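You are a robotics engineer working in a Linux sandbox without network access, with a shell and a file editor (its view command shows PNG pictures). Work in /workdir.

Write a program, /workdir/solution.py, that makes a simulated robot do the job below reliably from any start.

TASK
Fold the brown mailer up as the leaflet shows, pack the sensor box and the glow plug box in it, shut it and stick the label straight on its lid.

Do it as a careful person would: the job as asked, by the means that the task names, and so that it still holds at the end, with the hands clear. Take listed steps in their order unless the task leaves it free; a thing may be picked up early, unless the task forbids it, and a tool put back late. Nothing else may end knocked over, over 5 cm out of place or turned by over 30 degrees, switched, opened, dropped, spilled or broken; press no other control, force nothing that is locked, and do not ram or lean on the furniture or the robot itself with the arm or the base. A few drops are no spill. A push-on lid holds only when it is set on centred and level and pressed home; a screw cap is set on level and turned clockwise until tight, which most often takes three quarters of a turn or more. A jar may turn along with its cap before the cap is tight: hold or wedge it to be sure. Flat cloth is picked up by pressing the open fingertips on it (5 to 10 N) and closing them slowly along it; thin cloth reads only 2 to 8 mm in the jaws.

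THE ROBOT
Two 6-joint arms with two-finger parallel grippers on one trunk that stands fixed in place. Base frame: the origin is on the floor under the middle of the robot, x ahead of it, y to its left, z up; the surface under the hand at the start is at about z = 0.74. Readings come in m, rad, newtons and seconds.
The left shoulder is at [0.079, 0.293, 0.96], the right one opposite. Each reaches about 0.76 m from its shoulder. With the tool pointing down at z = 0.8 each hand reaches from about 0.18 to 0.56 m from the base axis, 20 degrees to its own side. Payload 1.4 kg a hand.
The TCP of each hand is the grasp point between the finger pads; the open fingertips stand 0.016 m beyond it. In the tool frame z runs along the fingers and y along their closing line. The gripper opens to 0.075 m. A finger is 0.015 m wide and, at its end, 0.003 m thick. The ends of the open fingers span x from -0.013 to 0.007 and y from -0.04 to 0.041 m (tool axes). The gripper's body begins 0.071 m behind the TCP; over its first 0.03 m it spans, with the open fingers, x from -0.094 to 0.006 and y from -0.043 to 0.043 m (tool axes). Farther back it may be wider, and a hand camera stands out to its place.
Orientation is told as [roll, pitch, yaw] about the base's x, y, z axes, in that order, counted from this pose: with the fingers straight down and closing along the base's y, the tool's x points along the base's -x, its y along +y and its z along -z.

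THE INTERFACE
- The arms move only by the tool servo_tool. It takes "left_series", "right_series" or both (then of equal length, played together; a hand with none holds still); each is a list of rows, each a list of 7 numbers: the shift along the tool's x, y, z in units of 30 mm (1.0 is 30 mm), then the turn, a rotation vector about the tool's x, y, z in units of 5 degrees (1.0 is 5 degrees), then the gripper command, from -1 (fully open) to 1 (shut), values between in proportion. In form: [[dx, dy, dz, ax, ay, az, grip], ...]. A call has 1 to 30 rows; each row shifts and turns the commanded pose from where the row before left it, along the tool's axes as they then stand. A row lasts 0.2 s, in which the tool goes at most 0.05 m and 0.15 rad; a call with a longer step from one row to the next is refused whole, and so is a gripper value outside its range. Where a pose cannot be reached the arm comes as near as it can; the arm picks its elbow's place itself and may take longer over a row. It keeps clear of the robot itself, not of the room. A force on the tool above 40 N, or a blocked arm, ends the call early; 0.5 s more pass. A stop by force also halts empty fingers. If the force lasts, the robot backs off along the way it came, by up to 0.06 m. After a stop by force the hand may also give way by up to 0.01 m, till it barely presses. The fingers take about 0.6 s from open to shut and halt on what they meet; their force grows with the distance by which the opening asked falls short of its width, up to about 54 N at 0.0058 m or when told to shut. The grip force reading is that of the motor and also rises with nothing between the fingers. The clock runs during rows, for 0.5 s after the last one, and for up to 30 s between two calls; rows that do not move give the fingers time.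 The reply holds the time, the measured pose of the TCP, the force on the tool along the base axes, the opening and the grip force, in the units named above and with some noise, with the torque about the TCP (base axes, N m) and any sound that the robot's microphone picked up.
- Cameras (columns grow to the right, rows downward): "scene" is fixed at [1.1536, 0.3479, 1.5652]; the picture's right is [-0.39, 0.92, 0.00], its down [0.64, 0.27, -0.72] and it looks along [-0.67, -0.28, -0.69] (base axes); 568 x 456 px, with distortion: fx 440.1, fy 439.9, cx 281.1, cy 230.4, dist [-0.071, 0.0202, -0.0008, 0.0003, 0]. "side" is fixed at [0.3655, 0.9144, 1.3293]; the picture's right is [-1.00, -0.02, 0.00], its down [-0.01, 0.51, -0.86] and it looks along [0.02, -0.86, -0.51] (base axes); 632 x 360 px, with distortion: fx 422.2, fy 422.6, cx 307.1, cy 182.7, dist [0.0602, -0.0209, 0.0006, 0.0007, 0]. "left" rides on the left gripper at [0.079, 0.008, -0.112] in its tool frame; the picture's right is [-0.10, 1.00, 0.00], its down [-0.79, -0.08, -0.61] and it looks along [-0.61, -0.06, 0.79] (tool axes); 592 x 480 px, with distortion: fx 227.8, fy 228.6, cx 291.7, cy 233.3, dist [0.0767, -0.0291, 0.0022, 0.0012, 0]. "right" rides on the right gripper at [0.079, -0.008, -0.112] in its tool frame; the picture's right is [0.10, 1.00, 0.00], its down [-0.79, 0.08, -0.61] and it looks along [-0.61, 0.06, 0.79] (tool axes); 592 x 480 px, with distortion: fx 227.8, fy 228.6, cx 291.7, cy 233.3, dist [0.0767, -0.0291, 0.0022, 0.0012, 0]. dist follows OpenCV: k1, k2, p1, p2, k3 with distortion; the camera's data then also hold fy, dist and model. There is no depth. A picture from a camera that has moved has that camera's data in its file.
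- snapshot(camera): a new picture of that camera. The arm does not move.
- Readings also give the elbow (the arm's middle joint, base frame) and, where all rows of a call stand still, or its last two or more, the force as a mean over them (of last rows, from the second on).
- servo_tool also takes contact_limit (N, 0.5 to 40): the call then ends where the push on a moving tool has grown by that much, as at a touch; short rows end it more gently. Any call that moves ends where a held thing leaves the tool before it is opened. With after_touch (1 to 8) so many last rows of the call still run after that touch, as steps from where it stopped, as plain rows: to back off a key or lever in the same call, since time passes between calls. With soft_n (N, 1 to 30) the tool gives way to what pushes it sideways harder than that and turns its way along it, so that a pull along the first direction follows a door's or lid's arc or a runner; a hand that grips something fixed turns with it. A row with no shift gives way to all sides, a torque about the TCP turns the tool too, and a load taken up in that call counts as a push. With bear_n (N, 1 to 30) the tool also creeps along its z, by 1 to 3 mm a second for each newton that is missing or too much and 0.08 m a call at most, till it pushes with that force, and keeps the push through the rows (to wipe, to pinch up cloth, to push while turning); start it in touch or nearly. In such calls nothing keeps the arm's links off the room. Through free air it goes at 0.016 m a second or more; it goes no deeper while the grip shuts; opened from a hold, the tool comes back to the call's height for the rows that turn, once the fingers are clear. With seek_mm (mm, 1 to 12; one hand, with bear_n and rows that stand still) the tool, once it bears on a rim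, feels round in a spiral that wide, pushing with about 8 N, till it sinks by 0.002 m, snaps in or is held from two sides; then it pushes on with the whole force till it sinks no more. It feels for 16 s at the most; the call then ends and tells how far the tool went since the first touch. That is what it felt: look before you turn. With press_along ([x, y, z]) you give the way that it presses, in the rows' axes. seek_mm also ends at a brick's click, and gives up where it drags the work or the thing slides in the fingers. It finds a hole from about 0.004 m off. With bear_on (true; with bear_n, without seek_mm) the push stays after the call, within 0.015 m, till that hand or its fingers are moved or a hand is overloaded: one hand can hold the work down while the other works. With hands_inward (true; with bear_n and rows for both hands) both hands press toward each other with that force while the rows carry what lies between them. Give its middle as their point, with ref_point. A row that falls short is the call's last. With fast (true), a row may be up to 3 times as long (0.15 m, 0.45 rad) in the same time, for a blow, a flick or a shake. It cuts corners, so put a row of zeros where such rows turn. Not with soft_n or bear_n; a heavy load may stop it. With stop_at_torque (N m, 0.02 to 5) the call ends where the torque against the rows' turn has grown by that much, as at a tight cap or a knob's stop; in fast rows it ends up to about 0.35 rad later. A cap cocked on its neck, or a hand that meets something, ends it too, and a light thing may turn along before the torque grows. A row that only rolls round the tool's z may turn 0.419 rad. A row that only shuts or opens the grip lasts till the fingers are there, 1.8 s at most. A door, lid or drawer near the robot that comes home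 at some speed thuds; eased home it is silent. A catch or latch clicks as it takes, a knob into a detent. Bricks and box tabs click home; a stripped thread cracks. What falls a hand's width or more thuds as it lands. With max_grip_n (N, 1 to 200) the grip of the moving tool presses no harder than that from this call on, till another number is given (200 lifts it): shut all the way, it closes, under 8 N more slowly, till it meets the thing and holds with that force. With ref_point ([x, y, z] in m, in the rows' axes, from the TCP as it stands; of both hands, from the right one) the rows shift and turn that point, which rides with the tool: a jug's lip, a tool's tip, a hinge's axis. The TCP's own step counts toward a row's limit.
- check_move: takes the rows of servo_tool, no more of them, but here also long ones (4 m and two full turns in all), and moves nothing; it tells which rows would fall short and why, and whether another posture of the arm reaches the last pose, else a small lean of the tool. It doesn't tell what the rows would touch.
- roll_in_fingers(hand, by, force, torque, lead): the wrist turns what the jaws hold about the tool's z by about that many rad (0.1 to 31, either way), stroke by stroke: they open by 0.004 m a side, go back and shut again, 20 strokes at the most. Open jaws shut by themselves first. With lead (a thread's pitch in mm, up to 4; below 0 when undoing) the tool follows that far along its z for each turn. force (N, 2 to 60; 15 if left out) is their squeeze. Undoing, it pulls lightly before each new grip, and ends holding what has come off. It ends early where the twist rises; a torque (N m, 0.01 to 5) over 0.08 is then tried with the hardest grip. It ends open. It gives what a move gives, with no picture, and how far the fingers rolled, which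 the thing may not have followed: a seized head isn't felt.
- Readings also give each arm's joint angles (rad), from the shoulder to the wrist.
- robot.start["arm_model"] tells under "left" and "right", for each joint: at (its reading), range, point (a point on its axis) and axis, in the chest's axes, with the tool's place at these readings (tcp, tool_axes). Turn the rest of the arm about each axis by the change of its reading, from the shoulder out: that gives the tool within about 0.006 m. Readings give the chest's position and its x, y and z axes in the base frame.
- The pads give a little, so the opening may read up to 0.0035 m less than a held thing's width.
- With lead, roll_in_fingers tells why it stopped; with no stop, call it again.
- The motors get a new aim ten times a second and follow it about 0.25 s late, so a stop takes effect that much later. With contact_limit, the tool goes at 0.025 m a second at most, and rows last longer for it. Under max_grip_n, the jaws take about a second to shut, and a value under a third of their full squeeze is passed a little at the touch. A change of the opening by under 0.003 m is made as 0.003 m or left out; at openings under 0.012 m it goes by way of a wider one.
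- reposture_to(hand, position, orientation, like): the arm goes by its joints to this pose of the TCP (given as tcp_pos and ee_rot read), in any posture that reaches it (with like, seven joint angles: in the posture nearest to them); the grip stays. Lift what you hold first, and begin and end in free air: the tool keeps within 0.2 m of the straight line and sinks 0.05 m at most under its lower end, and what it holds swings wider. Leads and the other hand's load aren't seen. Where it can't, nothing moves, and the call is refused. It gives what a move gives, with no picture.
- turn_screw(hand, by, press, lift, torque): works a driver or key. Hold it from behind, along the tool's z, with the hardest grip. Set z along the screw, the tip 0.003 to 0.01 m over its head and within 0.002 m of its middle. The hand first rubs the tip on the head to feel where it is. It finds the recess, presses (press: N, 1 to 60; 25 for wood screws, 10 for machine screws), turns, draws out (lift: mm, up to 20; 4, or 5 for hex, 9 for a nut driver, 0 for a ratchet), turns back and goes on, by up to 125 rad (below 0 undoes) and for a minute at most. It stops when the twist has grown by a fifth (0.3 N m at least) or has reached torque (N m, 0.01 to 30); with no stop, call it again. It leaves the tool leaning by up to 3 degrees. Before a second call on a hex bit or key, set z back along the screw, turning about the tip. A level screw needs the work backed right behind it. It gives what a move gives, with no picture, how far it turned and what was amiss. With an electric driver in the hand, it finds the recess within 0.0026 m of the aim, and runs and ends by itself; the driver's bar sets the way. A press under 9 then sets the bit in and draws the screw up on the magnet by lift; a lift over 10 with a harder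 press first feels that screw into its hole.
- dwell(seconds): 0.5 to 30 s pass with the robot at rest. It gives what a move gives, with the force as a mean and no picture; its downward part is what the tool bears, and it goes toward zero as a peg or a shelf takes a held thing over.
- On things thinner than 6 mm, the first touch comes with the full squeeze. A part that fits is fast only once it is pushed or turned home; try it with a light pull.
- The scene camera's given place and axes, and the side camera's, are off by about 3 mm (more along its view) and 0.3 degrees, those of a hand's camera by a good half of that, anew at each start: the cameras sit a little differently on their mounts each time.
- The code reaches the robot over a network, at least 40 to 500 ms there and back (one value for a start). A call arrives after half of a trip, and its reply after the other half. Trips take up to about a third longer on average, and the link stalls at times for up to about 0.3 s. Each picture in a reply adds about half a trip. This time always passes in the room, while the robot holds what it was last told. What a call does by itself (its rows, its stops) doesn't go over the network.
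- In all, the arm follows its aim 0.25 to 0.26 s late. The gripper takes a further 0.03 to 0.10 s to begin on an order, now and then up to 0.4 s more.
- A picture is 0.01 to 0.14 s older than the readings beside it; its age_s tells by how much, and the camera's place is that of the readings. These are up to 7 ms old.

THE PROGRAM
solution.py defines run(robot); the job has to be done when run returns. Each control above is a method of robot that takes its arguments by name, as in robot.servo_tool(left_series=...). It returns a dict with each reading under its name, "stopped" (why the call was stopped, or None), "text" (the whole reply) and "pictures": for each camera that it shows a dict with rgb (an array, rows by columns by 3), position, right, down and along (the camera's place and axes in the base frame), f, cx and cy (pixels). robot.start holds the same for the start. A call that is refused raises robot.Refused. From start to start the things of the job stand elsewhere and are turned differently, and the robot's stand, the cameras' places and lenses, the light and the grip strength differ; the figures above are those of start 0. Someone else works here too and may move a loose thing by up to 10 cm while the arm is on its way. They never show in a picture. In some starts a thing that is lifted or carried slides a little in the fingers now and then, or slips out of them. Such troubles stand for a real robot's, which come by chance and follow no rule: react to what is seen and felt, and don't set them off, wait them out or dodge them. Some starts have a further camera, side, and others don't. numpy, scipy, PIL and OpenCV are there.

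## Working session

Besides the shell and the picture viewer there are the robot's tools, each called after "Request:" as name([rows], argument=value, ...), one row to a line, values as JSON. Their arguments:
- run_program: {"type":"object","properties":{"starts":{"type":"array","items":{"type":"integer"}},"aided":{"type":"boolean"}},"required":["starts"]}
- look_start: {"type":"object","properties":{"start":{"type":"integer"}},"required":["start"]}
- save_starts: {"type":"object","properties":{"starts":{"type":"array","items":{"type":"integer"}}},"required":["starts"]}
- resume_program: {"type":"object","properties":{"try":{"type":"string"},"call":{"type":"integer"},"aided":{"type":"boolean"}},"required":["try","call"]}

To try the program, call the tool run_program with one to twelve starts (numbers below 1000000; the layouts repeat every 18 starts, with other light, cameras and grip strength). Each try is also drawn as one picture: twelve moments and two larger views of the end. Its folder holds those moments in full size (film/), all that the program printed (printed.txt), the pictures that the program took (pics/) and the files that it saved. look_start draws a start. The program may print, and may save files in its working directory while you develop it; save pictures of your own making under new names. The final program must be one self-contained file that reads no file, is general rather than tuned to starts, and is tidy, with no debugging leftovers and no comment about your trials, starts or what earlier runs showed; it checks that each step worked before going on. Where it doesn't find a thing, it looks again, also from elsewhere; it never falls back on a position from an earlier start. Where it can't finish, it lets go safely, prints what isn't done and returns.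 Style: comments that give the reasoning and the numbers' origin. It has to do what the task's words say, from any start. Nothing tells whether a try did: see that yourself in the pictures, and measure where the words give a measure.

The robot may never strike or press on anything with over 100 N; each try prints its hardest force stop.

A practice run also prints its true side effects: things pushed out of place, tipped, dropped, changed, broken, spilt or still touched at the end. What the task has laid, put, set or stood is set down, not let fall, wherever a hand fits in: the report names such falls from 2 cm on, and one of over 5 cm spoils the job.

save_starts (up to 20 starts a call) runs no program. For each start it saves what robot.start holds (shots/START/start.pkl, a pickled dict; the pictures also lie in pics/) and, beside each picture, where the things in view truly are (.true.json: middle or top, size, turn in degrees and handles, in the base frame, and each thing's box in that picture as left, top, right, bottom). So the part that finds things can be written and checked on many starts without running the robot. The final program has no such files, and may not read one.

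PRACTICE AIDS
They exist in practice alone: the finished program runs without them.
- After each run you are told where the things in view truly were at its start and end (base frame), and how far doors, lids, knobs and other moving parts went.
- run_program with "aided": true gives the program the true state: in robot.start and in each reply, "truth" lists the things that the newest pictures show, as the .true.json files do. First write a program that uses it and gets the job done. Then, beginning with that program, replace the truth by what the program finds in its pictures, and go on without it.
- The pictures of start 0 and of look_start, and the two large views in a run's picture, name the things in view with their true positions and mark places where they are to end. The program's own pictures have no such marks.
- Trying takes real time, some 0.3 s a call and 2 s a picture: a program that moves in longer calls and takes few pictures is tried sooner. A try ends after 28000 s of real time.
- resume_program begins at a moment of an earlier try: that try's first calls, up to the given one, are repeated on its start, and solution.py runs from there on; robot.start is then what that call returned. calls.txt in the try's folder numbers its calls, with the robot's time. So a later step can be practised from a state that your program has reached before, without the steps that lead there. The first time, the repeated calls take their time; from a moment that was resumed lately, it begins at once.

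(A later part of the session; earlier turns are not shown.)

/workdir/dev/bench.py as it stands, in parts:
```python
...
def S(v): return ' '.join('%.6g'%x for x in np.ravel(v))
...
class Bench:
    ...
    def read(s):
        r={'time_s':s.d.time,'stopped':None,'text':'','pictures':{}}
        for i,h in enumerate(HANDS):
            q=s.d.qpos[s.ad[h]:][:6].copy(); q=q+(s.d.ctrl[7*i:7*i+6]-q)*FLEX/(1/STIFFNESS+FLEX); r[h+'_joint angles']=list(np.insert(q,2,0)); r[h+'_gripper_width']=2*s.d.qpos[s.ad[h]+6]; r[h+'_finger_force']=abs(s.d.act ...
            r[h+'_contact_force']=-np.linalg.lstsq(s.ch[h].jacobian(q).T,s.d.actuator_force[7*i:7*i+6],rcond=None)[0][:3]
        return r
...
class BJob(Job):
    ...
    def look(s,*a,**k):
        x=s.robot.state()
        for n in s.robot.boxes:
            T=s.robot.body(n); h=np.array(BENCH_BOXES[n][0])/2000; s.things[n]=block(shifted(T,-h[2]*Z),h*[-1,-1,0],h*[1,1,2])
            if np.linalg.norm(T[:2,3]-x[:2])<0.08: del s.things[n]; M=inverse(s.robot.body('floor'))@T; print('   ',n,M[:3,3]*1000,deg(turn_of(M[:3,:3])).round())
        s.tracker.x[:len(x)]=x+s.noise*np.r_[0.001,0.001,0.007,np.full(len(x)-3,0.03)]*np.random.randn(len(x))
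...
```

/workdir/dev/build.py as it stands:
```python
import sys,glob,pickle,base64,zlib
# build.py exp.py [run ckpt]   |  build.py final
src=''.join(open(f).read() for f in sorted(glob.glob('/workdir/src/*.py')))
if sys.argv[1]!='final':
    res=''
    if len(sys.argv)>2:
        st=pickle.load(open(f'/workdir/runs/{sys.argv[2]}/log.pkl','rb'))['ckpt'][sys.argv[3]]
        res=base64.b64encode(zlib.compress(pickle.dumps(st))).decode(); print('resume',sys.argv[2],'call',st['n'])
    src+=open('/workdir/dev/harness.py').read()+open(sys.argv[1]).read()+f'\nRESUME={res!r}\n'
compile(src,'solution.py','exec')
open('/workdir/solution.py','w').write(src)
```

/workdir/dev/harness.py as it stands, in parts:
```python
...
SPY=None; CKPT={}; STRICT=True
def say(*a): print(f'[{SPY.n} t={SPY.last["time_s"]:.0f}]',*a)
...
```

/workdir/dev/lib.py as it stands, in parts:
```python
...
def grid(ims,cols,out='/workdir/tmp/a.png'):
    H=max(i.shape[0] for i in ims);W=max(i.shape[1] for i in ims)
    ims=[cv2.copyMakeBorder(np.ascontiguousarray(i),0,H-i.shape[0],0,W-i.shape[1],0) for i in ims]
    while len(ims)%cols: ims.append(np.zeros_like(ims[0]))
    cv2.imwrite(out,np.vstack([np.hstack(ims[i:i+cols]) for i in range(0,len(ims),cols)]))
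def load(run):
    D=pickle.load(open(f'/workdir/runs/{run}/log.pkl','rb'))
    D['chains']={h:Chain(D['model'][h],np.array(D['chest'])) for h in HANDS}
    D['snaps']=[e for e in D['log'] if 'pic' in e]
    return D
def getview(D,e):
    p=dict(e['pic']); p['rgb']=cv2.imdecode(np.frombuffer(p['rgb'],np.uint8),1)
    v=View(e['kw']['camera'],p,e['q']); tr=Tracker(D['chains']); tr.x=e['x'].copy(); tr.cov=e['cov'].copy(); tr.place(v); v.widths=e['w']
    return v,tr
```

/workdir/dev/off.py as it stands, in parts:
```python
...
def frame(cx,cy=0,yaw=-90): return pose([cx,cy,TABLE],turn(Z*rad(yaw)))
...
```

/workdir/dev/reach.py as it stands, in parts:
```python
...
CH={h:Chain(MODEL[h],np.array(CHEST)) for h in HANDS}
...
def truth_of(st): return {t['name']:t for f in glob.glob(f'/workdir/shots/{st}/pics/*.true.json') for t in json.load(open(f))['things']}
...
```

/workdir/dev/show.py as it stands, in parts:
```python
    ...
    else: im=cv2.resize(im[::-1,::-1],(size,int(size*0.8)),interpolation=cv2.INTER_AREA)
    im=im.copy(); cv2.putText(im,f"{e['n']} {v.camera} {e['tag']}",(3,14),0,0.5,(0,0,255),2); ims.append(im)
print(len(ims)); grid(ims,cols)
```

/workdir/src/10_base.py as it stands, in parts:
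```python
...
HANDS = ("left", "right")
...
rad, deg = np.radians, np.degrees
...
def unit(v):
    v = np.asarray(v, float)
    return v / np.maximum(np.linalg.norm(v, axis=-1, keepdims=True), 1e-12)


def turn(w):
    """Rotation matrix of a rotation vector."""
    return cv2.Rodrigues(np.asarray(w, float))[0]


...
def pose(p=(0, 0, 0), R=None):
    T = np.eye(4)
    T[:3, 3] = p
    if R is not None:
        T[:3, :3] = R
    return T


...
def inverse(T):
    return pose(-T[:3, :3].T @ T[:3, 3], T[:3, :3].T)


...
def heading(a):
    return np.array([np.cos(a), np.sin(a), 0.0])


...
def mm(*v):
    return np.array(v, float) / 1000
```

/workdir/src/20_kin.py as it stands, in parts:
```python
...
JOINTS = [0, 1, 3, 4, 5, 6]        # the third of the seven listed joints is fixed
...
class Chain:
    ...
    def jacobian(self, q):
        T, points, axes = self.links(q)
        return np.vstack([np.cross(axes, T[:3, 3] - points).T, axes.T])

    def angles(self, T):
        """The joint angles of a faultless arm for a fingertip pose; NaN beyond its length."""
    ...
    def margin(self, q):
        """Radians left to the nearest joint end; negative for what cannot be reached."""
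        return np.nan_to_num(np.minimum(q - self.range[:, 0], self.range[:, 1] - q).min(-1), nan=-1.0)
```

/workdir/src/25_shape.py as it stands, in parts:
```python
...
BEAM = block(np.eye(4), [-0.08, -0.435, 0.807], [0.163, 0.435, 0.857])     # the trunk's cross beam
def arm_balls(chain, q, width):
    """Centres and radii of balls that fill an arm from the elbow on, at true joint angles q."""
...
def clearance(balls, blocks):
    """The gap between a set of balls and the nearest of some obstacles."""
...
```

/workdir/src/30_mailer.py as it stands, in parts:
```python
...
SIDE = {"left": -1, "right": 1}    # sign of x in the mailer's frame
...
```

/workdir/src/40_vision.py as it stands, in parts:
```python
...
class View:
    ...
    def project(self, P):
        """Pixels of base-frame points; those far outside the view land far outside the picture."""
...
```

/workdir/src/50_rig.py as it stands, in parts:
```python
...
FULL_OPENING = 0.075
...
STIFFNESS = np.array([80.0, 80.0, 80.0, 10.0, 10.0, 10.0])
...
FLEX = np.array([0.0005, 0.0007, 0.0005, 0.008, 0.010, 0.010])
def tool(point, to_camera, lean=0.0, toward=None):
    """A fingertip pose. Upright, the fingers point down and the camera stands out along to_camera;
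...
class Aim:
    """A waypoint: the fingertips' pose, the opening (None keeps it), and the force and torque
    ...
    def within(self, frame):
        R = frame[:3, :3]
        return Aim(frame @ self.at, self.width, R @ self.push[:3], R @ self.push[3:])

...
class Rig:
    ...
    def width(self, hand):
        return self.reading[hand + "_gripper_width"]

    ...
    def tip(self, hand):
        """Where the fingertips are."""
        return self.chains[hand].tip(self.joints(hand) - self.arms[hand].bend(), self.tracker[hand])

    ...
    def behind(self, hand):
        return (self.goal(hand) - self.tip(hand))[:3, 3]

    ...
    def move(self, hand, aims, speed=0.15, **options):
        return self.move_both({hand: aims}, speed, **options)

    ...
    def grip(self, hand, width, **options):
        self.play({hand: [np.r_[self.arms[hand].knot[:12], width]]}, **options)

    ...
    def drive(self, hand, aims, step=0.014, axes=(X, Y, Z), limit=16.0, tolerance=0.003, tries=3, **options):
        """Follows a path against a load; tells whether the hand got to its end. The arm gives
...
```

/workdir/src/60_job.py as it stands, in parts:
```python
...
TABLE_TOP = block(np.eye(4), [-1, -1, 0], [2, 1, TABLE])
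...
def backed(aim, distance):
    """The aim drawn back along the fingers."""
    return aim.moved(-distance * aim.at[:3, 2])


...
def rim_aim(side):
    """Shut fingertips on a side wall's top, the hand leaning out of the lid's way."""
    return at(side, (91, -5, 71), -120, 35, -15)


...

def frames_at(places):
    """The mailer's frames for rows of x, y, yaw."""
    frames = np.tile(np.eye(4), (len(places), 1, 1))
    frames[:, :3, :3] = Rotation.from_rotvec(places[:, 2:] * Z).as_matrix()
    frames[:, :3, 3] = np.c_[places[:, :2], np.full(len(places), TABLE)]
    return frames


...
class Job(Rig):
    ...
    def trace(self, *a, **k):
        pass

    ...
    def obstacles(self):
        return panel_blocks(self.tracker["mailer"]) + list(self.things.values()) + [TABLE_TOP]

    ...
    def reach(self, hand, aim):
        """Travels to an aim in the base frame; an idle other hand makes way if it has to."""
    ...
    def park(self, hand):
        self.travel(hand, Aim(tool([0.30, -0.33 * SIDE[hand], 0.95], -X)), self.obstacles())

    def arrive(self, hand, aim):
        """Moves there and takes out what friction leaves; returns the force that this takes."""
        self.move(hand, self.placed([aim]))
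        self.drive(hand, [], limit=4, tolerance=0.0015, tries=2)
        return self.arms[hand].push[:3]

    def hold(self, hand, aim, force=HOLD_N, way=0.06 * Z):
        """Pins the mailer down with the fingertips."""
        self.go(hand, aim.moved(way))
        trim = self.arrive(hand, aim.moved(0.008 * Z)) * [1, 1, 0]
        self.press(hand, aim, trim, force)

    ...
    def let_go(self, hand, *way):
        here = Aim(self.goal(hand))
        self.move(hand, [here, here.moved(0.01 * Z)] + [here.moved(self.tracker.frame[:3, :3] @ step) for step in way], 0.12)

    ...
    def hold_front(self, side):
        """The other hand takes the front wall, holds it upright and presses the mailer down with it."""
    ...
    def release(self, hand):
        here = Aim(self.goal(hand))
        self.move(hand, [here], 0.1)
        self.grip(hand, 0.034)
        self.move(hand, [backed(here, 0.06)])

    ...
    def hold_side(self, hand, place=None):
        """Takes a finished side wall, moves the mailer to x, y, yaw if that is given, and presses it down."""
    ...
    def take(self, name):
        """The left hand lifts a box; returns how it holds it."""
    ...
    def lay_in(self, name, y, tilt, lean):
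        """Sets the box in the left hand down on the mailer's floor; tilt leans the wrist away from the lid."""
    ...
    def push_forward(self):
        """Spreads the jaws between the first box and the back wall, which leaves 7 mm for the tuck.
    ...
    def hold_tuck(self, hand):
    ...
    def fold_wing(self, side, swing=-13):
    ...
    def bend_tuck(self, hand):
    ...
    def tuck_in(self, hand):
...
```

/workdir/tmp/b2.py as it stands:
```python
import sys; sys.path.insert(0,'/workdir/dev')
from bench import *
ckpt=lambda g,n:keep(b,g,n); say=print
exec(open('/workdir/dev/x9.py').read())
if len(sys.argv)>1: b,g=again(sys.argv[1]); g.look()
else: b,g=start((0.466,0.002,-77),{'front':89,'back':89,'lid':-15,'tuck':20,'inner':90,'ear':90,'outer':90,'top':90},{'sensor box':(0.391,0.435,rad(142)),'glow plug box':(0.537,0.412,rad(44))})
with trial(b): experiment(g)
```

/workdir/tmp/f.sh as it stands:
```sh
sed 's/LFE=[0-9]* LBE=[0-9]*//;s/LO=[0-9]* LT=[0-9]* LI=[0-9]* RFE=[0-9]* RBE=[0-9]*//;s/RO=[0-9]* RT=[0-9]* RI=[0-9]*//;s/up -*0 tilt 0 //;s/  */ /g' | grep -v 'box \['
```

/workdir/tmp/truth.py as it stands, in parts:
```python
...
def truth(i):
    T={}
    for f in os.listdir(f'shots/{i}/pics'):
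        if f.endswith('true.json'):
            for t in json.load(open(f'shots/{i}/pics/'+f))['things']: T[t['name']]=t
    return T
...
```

```bash
cd /workdir && python3 - <<'E'
s=open('src/60_job.py').read()
s=s.replace('''    def arrive(self, hand, aim):''','''    def peer(self, hand, target, bearings, rises, distance):
        """Brings a hand's camera to that distance from a point, from the roomiest of these directions (degrees)."""
        chain, poses = self.chains[hand], []
        seat = tool(mm(79, -8 * SIDE[hand], -128), X)
        seat[:3, :3] = turn(rad([-3.5 * SIDE[hand], -37.7, 0]))
        for bearing in rad(bearings):
            for rise in rad(rises):
                out = np.cos(rise) * heading(bearing) + np.sin(rise) * Z
                camera = tool(target + distance * out, heading(bearing), 90 - deg(rise))
                poses += [camera @ pose(R=turn(Z * roll)) @ inverse(seat) for roll in rad(np.arange(0, 360, 20))]
        q = chain.angles(np.array(poses))
        balls = arm_balls(chain, np.nan_to_num(q), FULL_OPENING)
        score = np.min([chain.margin(q) / 0.4, clearance(balls, [BEAM]) / 0.04, clearance(balls, self.obstacles()) / 0.04], 0)
        best = np.argmax(np.minimum(score, 1) - 0.03 * np.abs(np.nan_to_num(q) - self.arms[hand].q).sum(1))
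        if score[best] < 0.3:
            return False
        self.reach(hand, Aim(poses[best], FULL_OPENING))
        return True

    def arrive(self, hand, aim):''')
open('src/60_job.py','w').write(s)
E
cat > dev/x9.py <<'E'
def experiment(g):
    g.film=('scene',); g.show=('spread','tuck','shut','free')
    g.look('scene','left'); g.hold_side('left',np.array([0.405,0.02,rad(-90)])); g.release('left'); g.park('left'); g.look()
    n='glow plug box'; g.lay_in(n,2,8,g.take(n)); g.push_forward(); g.look('left')
    n='sensor box'; g.lay_in(n,24,17,g.take(n)); g.look('left'); ckpt(g,'packed'); g.show=('shut',)
    g.hold_front('right'); g.hold_tuck('right'); g.bend_tuck('right'); g.look('scene','right'); g.fold_wing('right'); g.release('left'); g.look()
    g.hold_front('left'); g.fold_wing('left'); g.release('right'); g.look(); ckpt(g,'wings'); g.show=('tuck','shut')
    g.hold('left',rim_aim('left'),20,mm(-25,0,35))
    g.tuck_in('right'); g.let_go('left',mm(-25,0,35)); g.park('left'); g.park('right'); g.look(); ckpt(g,'shut')
    for b,r,d in ((180,85,0.2),(180,40,0.2),(90,25,0.2),(130,15,0.22),(-100,30,0.2),(-140,20,0.22)):
        ok=g.peer('right',np.array([0.47,-0.326,0.81]),[b-10,b,b+10],[r,r+5],d); print(b,r,ok)
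        if ok and hasattr(g.robot,'log'): g.robot.snapshot(camera='right')
    g.park('right')
E
python3 tmp/b2.py | sh tmp/f.sh | cut -c1-150; python3 - <<'E'
import sys; sys.path.insert(0,'/workdir/dev')
from lib import *
D=load('046_start1')
for e in D['snaps']:
    if e['kw']['camera'] in HANDS:
        v,tr=getview(D,e); h=v.camera; S=inverse(D['chains'][h].tip(e['q'][h]))@v.read; print(h,S[:3,3]*1000,S[:3,2],turn(rad([-3.5*SIDE[h],-37.7,0]))[:,2])
E
python3 dev/build.py dev/x9.py 043_start1 end
```

```text
spread t=52 (405,19,-91) front=89 back=88 lid=-16 tuck=20 | glow plug box/Lb:1 
tuck t=199 (410,20,-90) front=90 back=91 lid=26 tuck=55 LW=88 RW=87 | tuck/Ra:1 L_top/La:14 L_top/Lb:5 
tuck t=204 (410,20,-90) front=90 back=91 lid=44 tuck=70 LW=88 RW=88 | tuck/Ra:2 L_top/La:14 L_top/Lb:4 
tuck t=205 (410,20,-90) front=90 back=85 lid=52 tuck=76 LW=88 RW=88 | tuck/Ra:3 L_top/La:14 L_top/Lb:4 
tuck t=207 (411,20,-89) front=90 back=83 lid=55 tuck=96 LW=88 RW=88 | tuck/Ra:5 L_top/La:14 L_top/Lb:4 
shut t=213 (413,20,-88) front=83 back=83 lid=74 tuck=88 LW=88 RW=88 | lid/Rb:3 L_top/La:14 L_top/Lb:5 
shut t=214 (413,20,-88) front=88 back=91 lid=92 tuck=87 LW=88 RW=88 | lid/Rb:5 L_top/La:14 L_top/Lb:4 
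180 85 True
180 40 True
90 25 True
130 15 True
-100 30 True
-140 20 True
52s calls 166
left [  78.      7.92 -127.79] [-0.61 -0.06  0.79] [-0.61 -0.06  0.79]
right [  80.01   -7.89 -128.82] [-0.61  0.06  0.79] [-0.61  0.06  0.79]
resume 043_start1 call 472
```

Request:
resume_program(try="043_start1", call=472, aided=true)

```text
start 1: the program ran to its end; ended at 891 s after 211 calls; force stops 0; side effects: none; picture: runs/047_start1/film.png
truly, at the start (base frame, m): brown mailer middle [0.471, 0.086, 0.741], turned -44.0 degrees; sensor box middle [0.391, 0.435, 0.75], turned 142.0 degrees; brown mailer inside top [0.473, 0.089, 0.743], turned -44.0 degrees; glow plug box middle [0.525, 0.424, 0.749], turned 44.0 degrees; label middle [0.477, -0.326, 0.815], turned -94.0 degrees; brown mailer front wall middle [0.41, 0.024, 0.741], turned to 0.0 degrees (shut 90.0, open 0.0); brown mailer left front ear middle [0.329, 0.103, 0.741], turned to -0.0 degrees (shut 90.0, open 0.0); brown mailer left inner wall middle [0.326, 0.225, 0.741], turned to 0.0 degrees (shut 90.0, open 0.0); brown mailer left wall top middle [0.353, 0.2, 0.741], turned to 0.0 degrees (shut 90.0, open 0.0); brown mailer left outer wall middle [0.379, 0.174, 0.741], turned to -0.0 degrees (shut 90.0, open 0.0); brown mailer left back ear middle [0.448, 0.227, 0.741], turned to 0.0 degrees (shut 90.0, open 0.0); brown mailer right front ear middle [0.493, -0.055, 0.741], turned to -0.0 degrees (shut 90.0, open 0.0); brown mailer left lid wing middle [0.514, 0.285, 0.741], turned to 0.0 degrees (shut 90.0, open 0.0); brown mailer back wall middle [0.531, 0.149, 0.741], turned to -0.0 degrees (shut 90.0, open 0.0); brown mailer right outer wall middle [0.562, -0.002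, 0.741], turned to -0.0 degrees (shut 90.0, open 0.0); brown mailer right wall top middle [0.589, -0.027, 0.741], turned to 0.0 degrees (shut 90.0, open 0.0)
truly, at the end (base frame, m): label middle [0.477, -0.326, 0.815], turned -94.0 degrees; label feeder middle [0.52, -0.329, 0.777], turned -94.0 degrees; brown mailer left wall top middle [0.41, 0.104, 0.809], turned to 80.1 degrees (shut 90.0, open 0.0); brown mailer left outer wall middle [0.41, 0.108, 0.775], turned to 89.7 degrees (shut 90.0, open 0.0); brown mailer right wall top middle [0.398, -0.076, 0.809], turned to 82.4 degrees (shut 90.0, open 0.0); brown mailer left inner wall middle [0.409, 0.101, 0.777], turned to 99.2 degrees (shut 90.0, open 0.0); brown mailer left lid wing middle [0.41, 0.094, 0.782], turned to 95.5 degrees (shut 90.0, open 0.0); brown mailer right outer wall middle [0.398, -0.079, 0.775], turned to 89.6 degrees (shut 90.0, open 0.0); brown mailer right inner wall middle [0.398, -0.072, 0.776], turned to 97.0 degrees (shut 90.0, open 0.0); brown mailer right lid wing middle [0.4, -0.065, 0.782], turned to 96.3 degrees (shut 90.0, open 0.0); brown mailer lid middle [0.404, 0.014, 0.806], turned to 91.4 degrees (shut 90.0, open 0.0); brown mailer front wall middle [0.349, 0.018, 0.775], turned to 89.3 degrees (shut 90.0, open 0.0); brown mailer tuck flap middle [0.352, 0.018, 0.774], turned to 88.2 degrees (shut 90.0, open 0.0); brown mailer back wall middle [0.457, 0.011, 0.775], turned to 91.1 degrees (shut 90.0, open 0.0)
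truly, parts that move: brown mailer front wall turns from 90 (shut) to 0 (open) degrees: 0 at the start, 0 to 91.1 on the way, 89.3 at the end; brown mailer left front ear turns from 90 (shut) to 0 (open) degrees: -0 at the start, -0 to 89.5 on the way, 89.5 at the end; brown mailer left inner wall turns from 90 (shut) to 0 (open) degrees: 0 at the start, 0 to 99.5 on the way, 99.2 at the end; brown mailer left wall top turns from 90 (shut) to 0 (open) degrees: 0 at the start, 0 to 81.3 on the way, 80.1 at the end; brown mailer left outer wall turns from 90 (shut) to 0 (open) degrees: -0 at the start, -0 to 90.1 on the way, 89.7 at the end; brown mailer left back ear turns from 90 (shut) to 0 (open) degrees: 0 at the start, 0 to 89.5 on the way, 89.5 at the end; brown mailer right front ear turns from 90 (shut) to 0 (open) degrees: -0 at the start, -0 to 89.5 on the way, 89.5 at the end; brown mailer left lid wing turns from 90 (shut) to 0 (open) degrees: 0 at the start, 0 to 160.9 on the way, 95.5 at the end
[474 t=615] look 0.88 (466,2,-77) front=89 back=89 lid=-15 tuck=20 LFE=90 LBE=90 LO=90 LT=81 LI=98 RFE=90 RBE=90 RW=-1 RO=90 RT=82 RI=97 err [ 0.9 -0.6] 0.4
[494 t=634] look 0.74 (402,20,-90) LT=80 LI=99 err [ 0.4 -0.6] -0.4
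[521 t=669] spread  l off[1.2 4. 2.9] F[0.3 -1.1 -1. ] w54.3/36.7 | lid=-14
    glow plug box [-10. -29.  12.] -1 0
[523 t=671] look 0.53  err [ 0.9 -0.6] -0.4
    sensor box [-11.2  17.3  13. ] 4 0
    glow plug box [ -9.9 -30.8  12. ] 0 0
[542 t=696] look 0.57 (405,15,-94)  err [-0.2 -0.5] 0.1
== ckpt packed call 542 t=696
    sensor box [-11.2  17.3  14. ] 3 1
    glow plug box [ -9.9 -30.8  13. ] 0 1
[566 t=726] look 0.69 back=90 lid=-12 tuck=48 TILT 1 z 0.742 err [-0.6 -1. ] -0.1
    sensor box [-11.2  17.3  13. ] 3 0
    glow plug box [ -9.9 -30.8  12. ] 0 0
[593 t=758] look 0.71 RW=96 err [-0.3 -0.3] 0.1
    sensor box [-11.2  16.3  13. ] 3 0
    glow plug box [ -9.8 -31.8  12. ] 0 0
[628 t=800] look 0.76 (403,14,-94) LW=96 err [-0.3 -0.1] -0.7
== ckpt wings call 628 t=800
[649 t=822] tuck  l off[-0.1 1.8 0.5] F[ 0.  0. -20.] r off[-1.2 0.7 1.5] F[0.7 -1.3 1.3] w0.0/74.4 | (402,14,-95) back=91 lid=20 tuck=64
[655 t=826] tuck  l off[-0.1 1.8 0.5] F[ 0.  0. -20.] r off[-0.8 -1.2 0.4] F[1.1 -0.3 1. ] w0.0/74.4 | lid=36 tuck=82
[657 t=828] tuck  l off[-0.1 1.8 0.5] F[ 0.  0. -20.] r off[0.2 -1.7 1. ] F[1.1 0.2 0.6] w0.0/74.4 | tuck=92
[660 t=829] tuck  l off[-0.1 1.8 0.5] F[ 0.  0. -20.] r off[0.3 -1.8 -0.5] F[0.5 2.8 -0.6] w0.0/74.4 | tuck=112
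[665 t=835] shut  l off[-0.4 2.2 1. ] F[ 0.  0. -20.] r off[5.6 -4. -7.2] F[0. 0. -2.] w0.0/40.0 | (404,14,-94) lid=74 tuck=102
[667 t=836] shut  l off[-0.4 2.2 1. ] F[ 0.  0. -20.] r off[6.1 -5.6 -6.2] F[0. 0. -8.] w0.0/43.2 | lid=91 tuck=88
    sensor box [-12.2  16.2  13. ] 3 0
    glow plug box [ -9.8 -31.8  12. ] 0 0
[676 t=875] look 0.75  err [-0.3  0.2] -0.2
== ckpt shut call 676 t=875
180 85 True
180 40 False
90 25 False
130 15 True
-100 30 False
-140 20 True
== ckpt end call 683 t=891
```

```bash
cd /workdir && python3 - <<'E'
import sys; sys.path.insert(0,'/workdir/dev')
from lib import *
D=load('047_start1'); ims=[]
for e in D['snaps'][-3:]:
    v,tr=getview(D,e); c=np.array([0.49,-0.326,0.80]); f=unit(c-v.eye); r=unit(np.cross(f,Z)); d=np.cross(f,r)
    g=np.stack(np.meshgrid(np.linspace(-1,1,460),np.linspace(-.8,.8,368)),-1)*0.5
    uv=v.project(v.eye+f+g[...,:1]*r+g[...,1:]*d).astype('f4'); ims.append(cv2.remap(v.rgb[:,:,::-1].copy(),uv[...,0],uv[...,1],cv2.INTER_CUBIC)); print(v.eye)
    print([t for t in e['truth'] if 'label' in t['name']])
grid(ims,3)
E
```

```text
[ 0.47 -0.33  1.  ]
[{'name': 'label', 'centre': [0.477, -0.326, 0.815], 'size': [0.056, 0.08, 0.0], 'yaw': -94.0, 'tilt': 0, 'foot_top_z': [0.815, 0.816]}, {'name': 'label feeder', 'centre': [0.52, -0.329, 0.777], 'size': [0.12, 0.118, 0.075], 'yaw': -94.0, 'tilt': 0, 'foot_top_z': [0.74, 0.815]}]
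[ 0.33 -0.17  0.88]
[{'name': 'label', 'centre': [0.477, -0.326, 0.815], 'size': [0.056, 0.08, 0.0], 'yaw': -94.0, 'tilt': 0, 'foot_top_z': [0.815, 0.816]}, {'name': 'label feeder', 'centre': [0.52, -0.329, 0.777], 'size': [0.12, 0.118, 0.075], 'yaw': -94.0, 'tilt': 0, 'foot_top_z': [0.74, 0.815]}]
[ 0.29 -0.43  0.9 ]
[{'name': 'label', 'centre': [0.477, -0.326, 0.815], 'size': [0.056, 0.08, 0.0], 'yaw': -94.0, 'tilt': 0, 'foot_top_z': [0.815, 0.816]}, {'name': 'label feeder', 'centre': [0.52, -0.329, 0.777], 'size': [0.12, 0.118, 0.075], 'yaw': -94.0, 'tilt': 0, 'foot_top_z': [0.74, 0.815]}]
```

View /workdir/tmp/a.png

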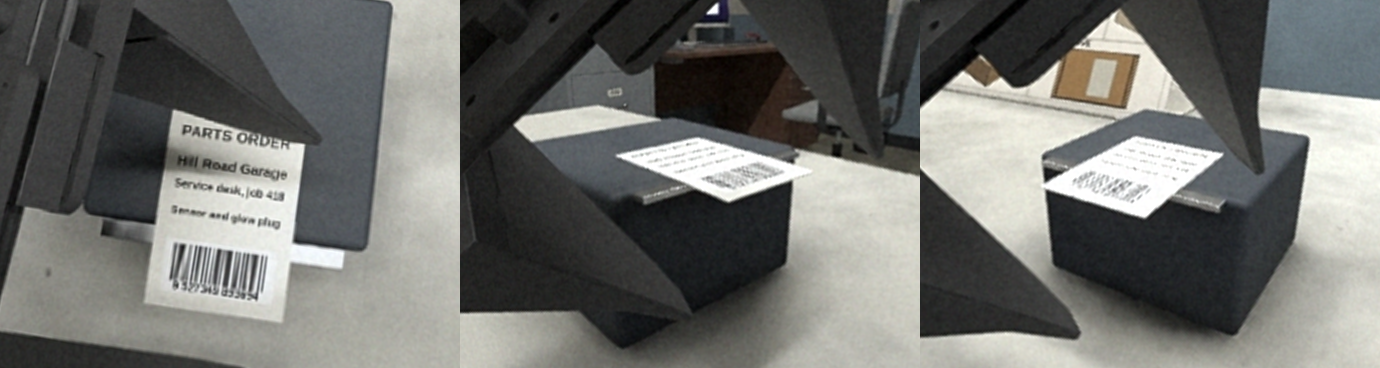

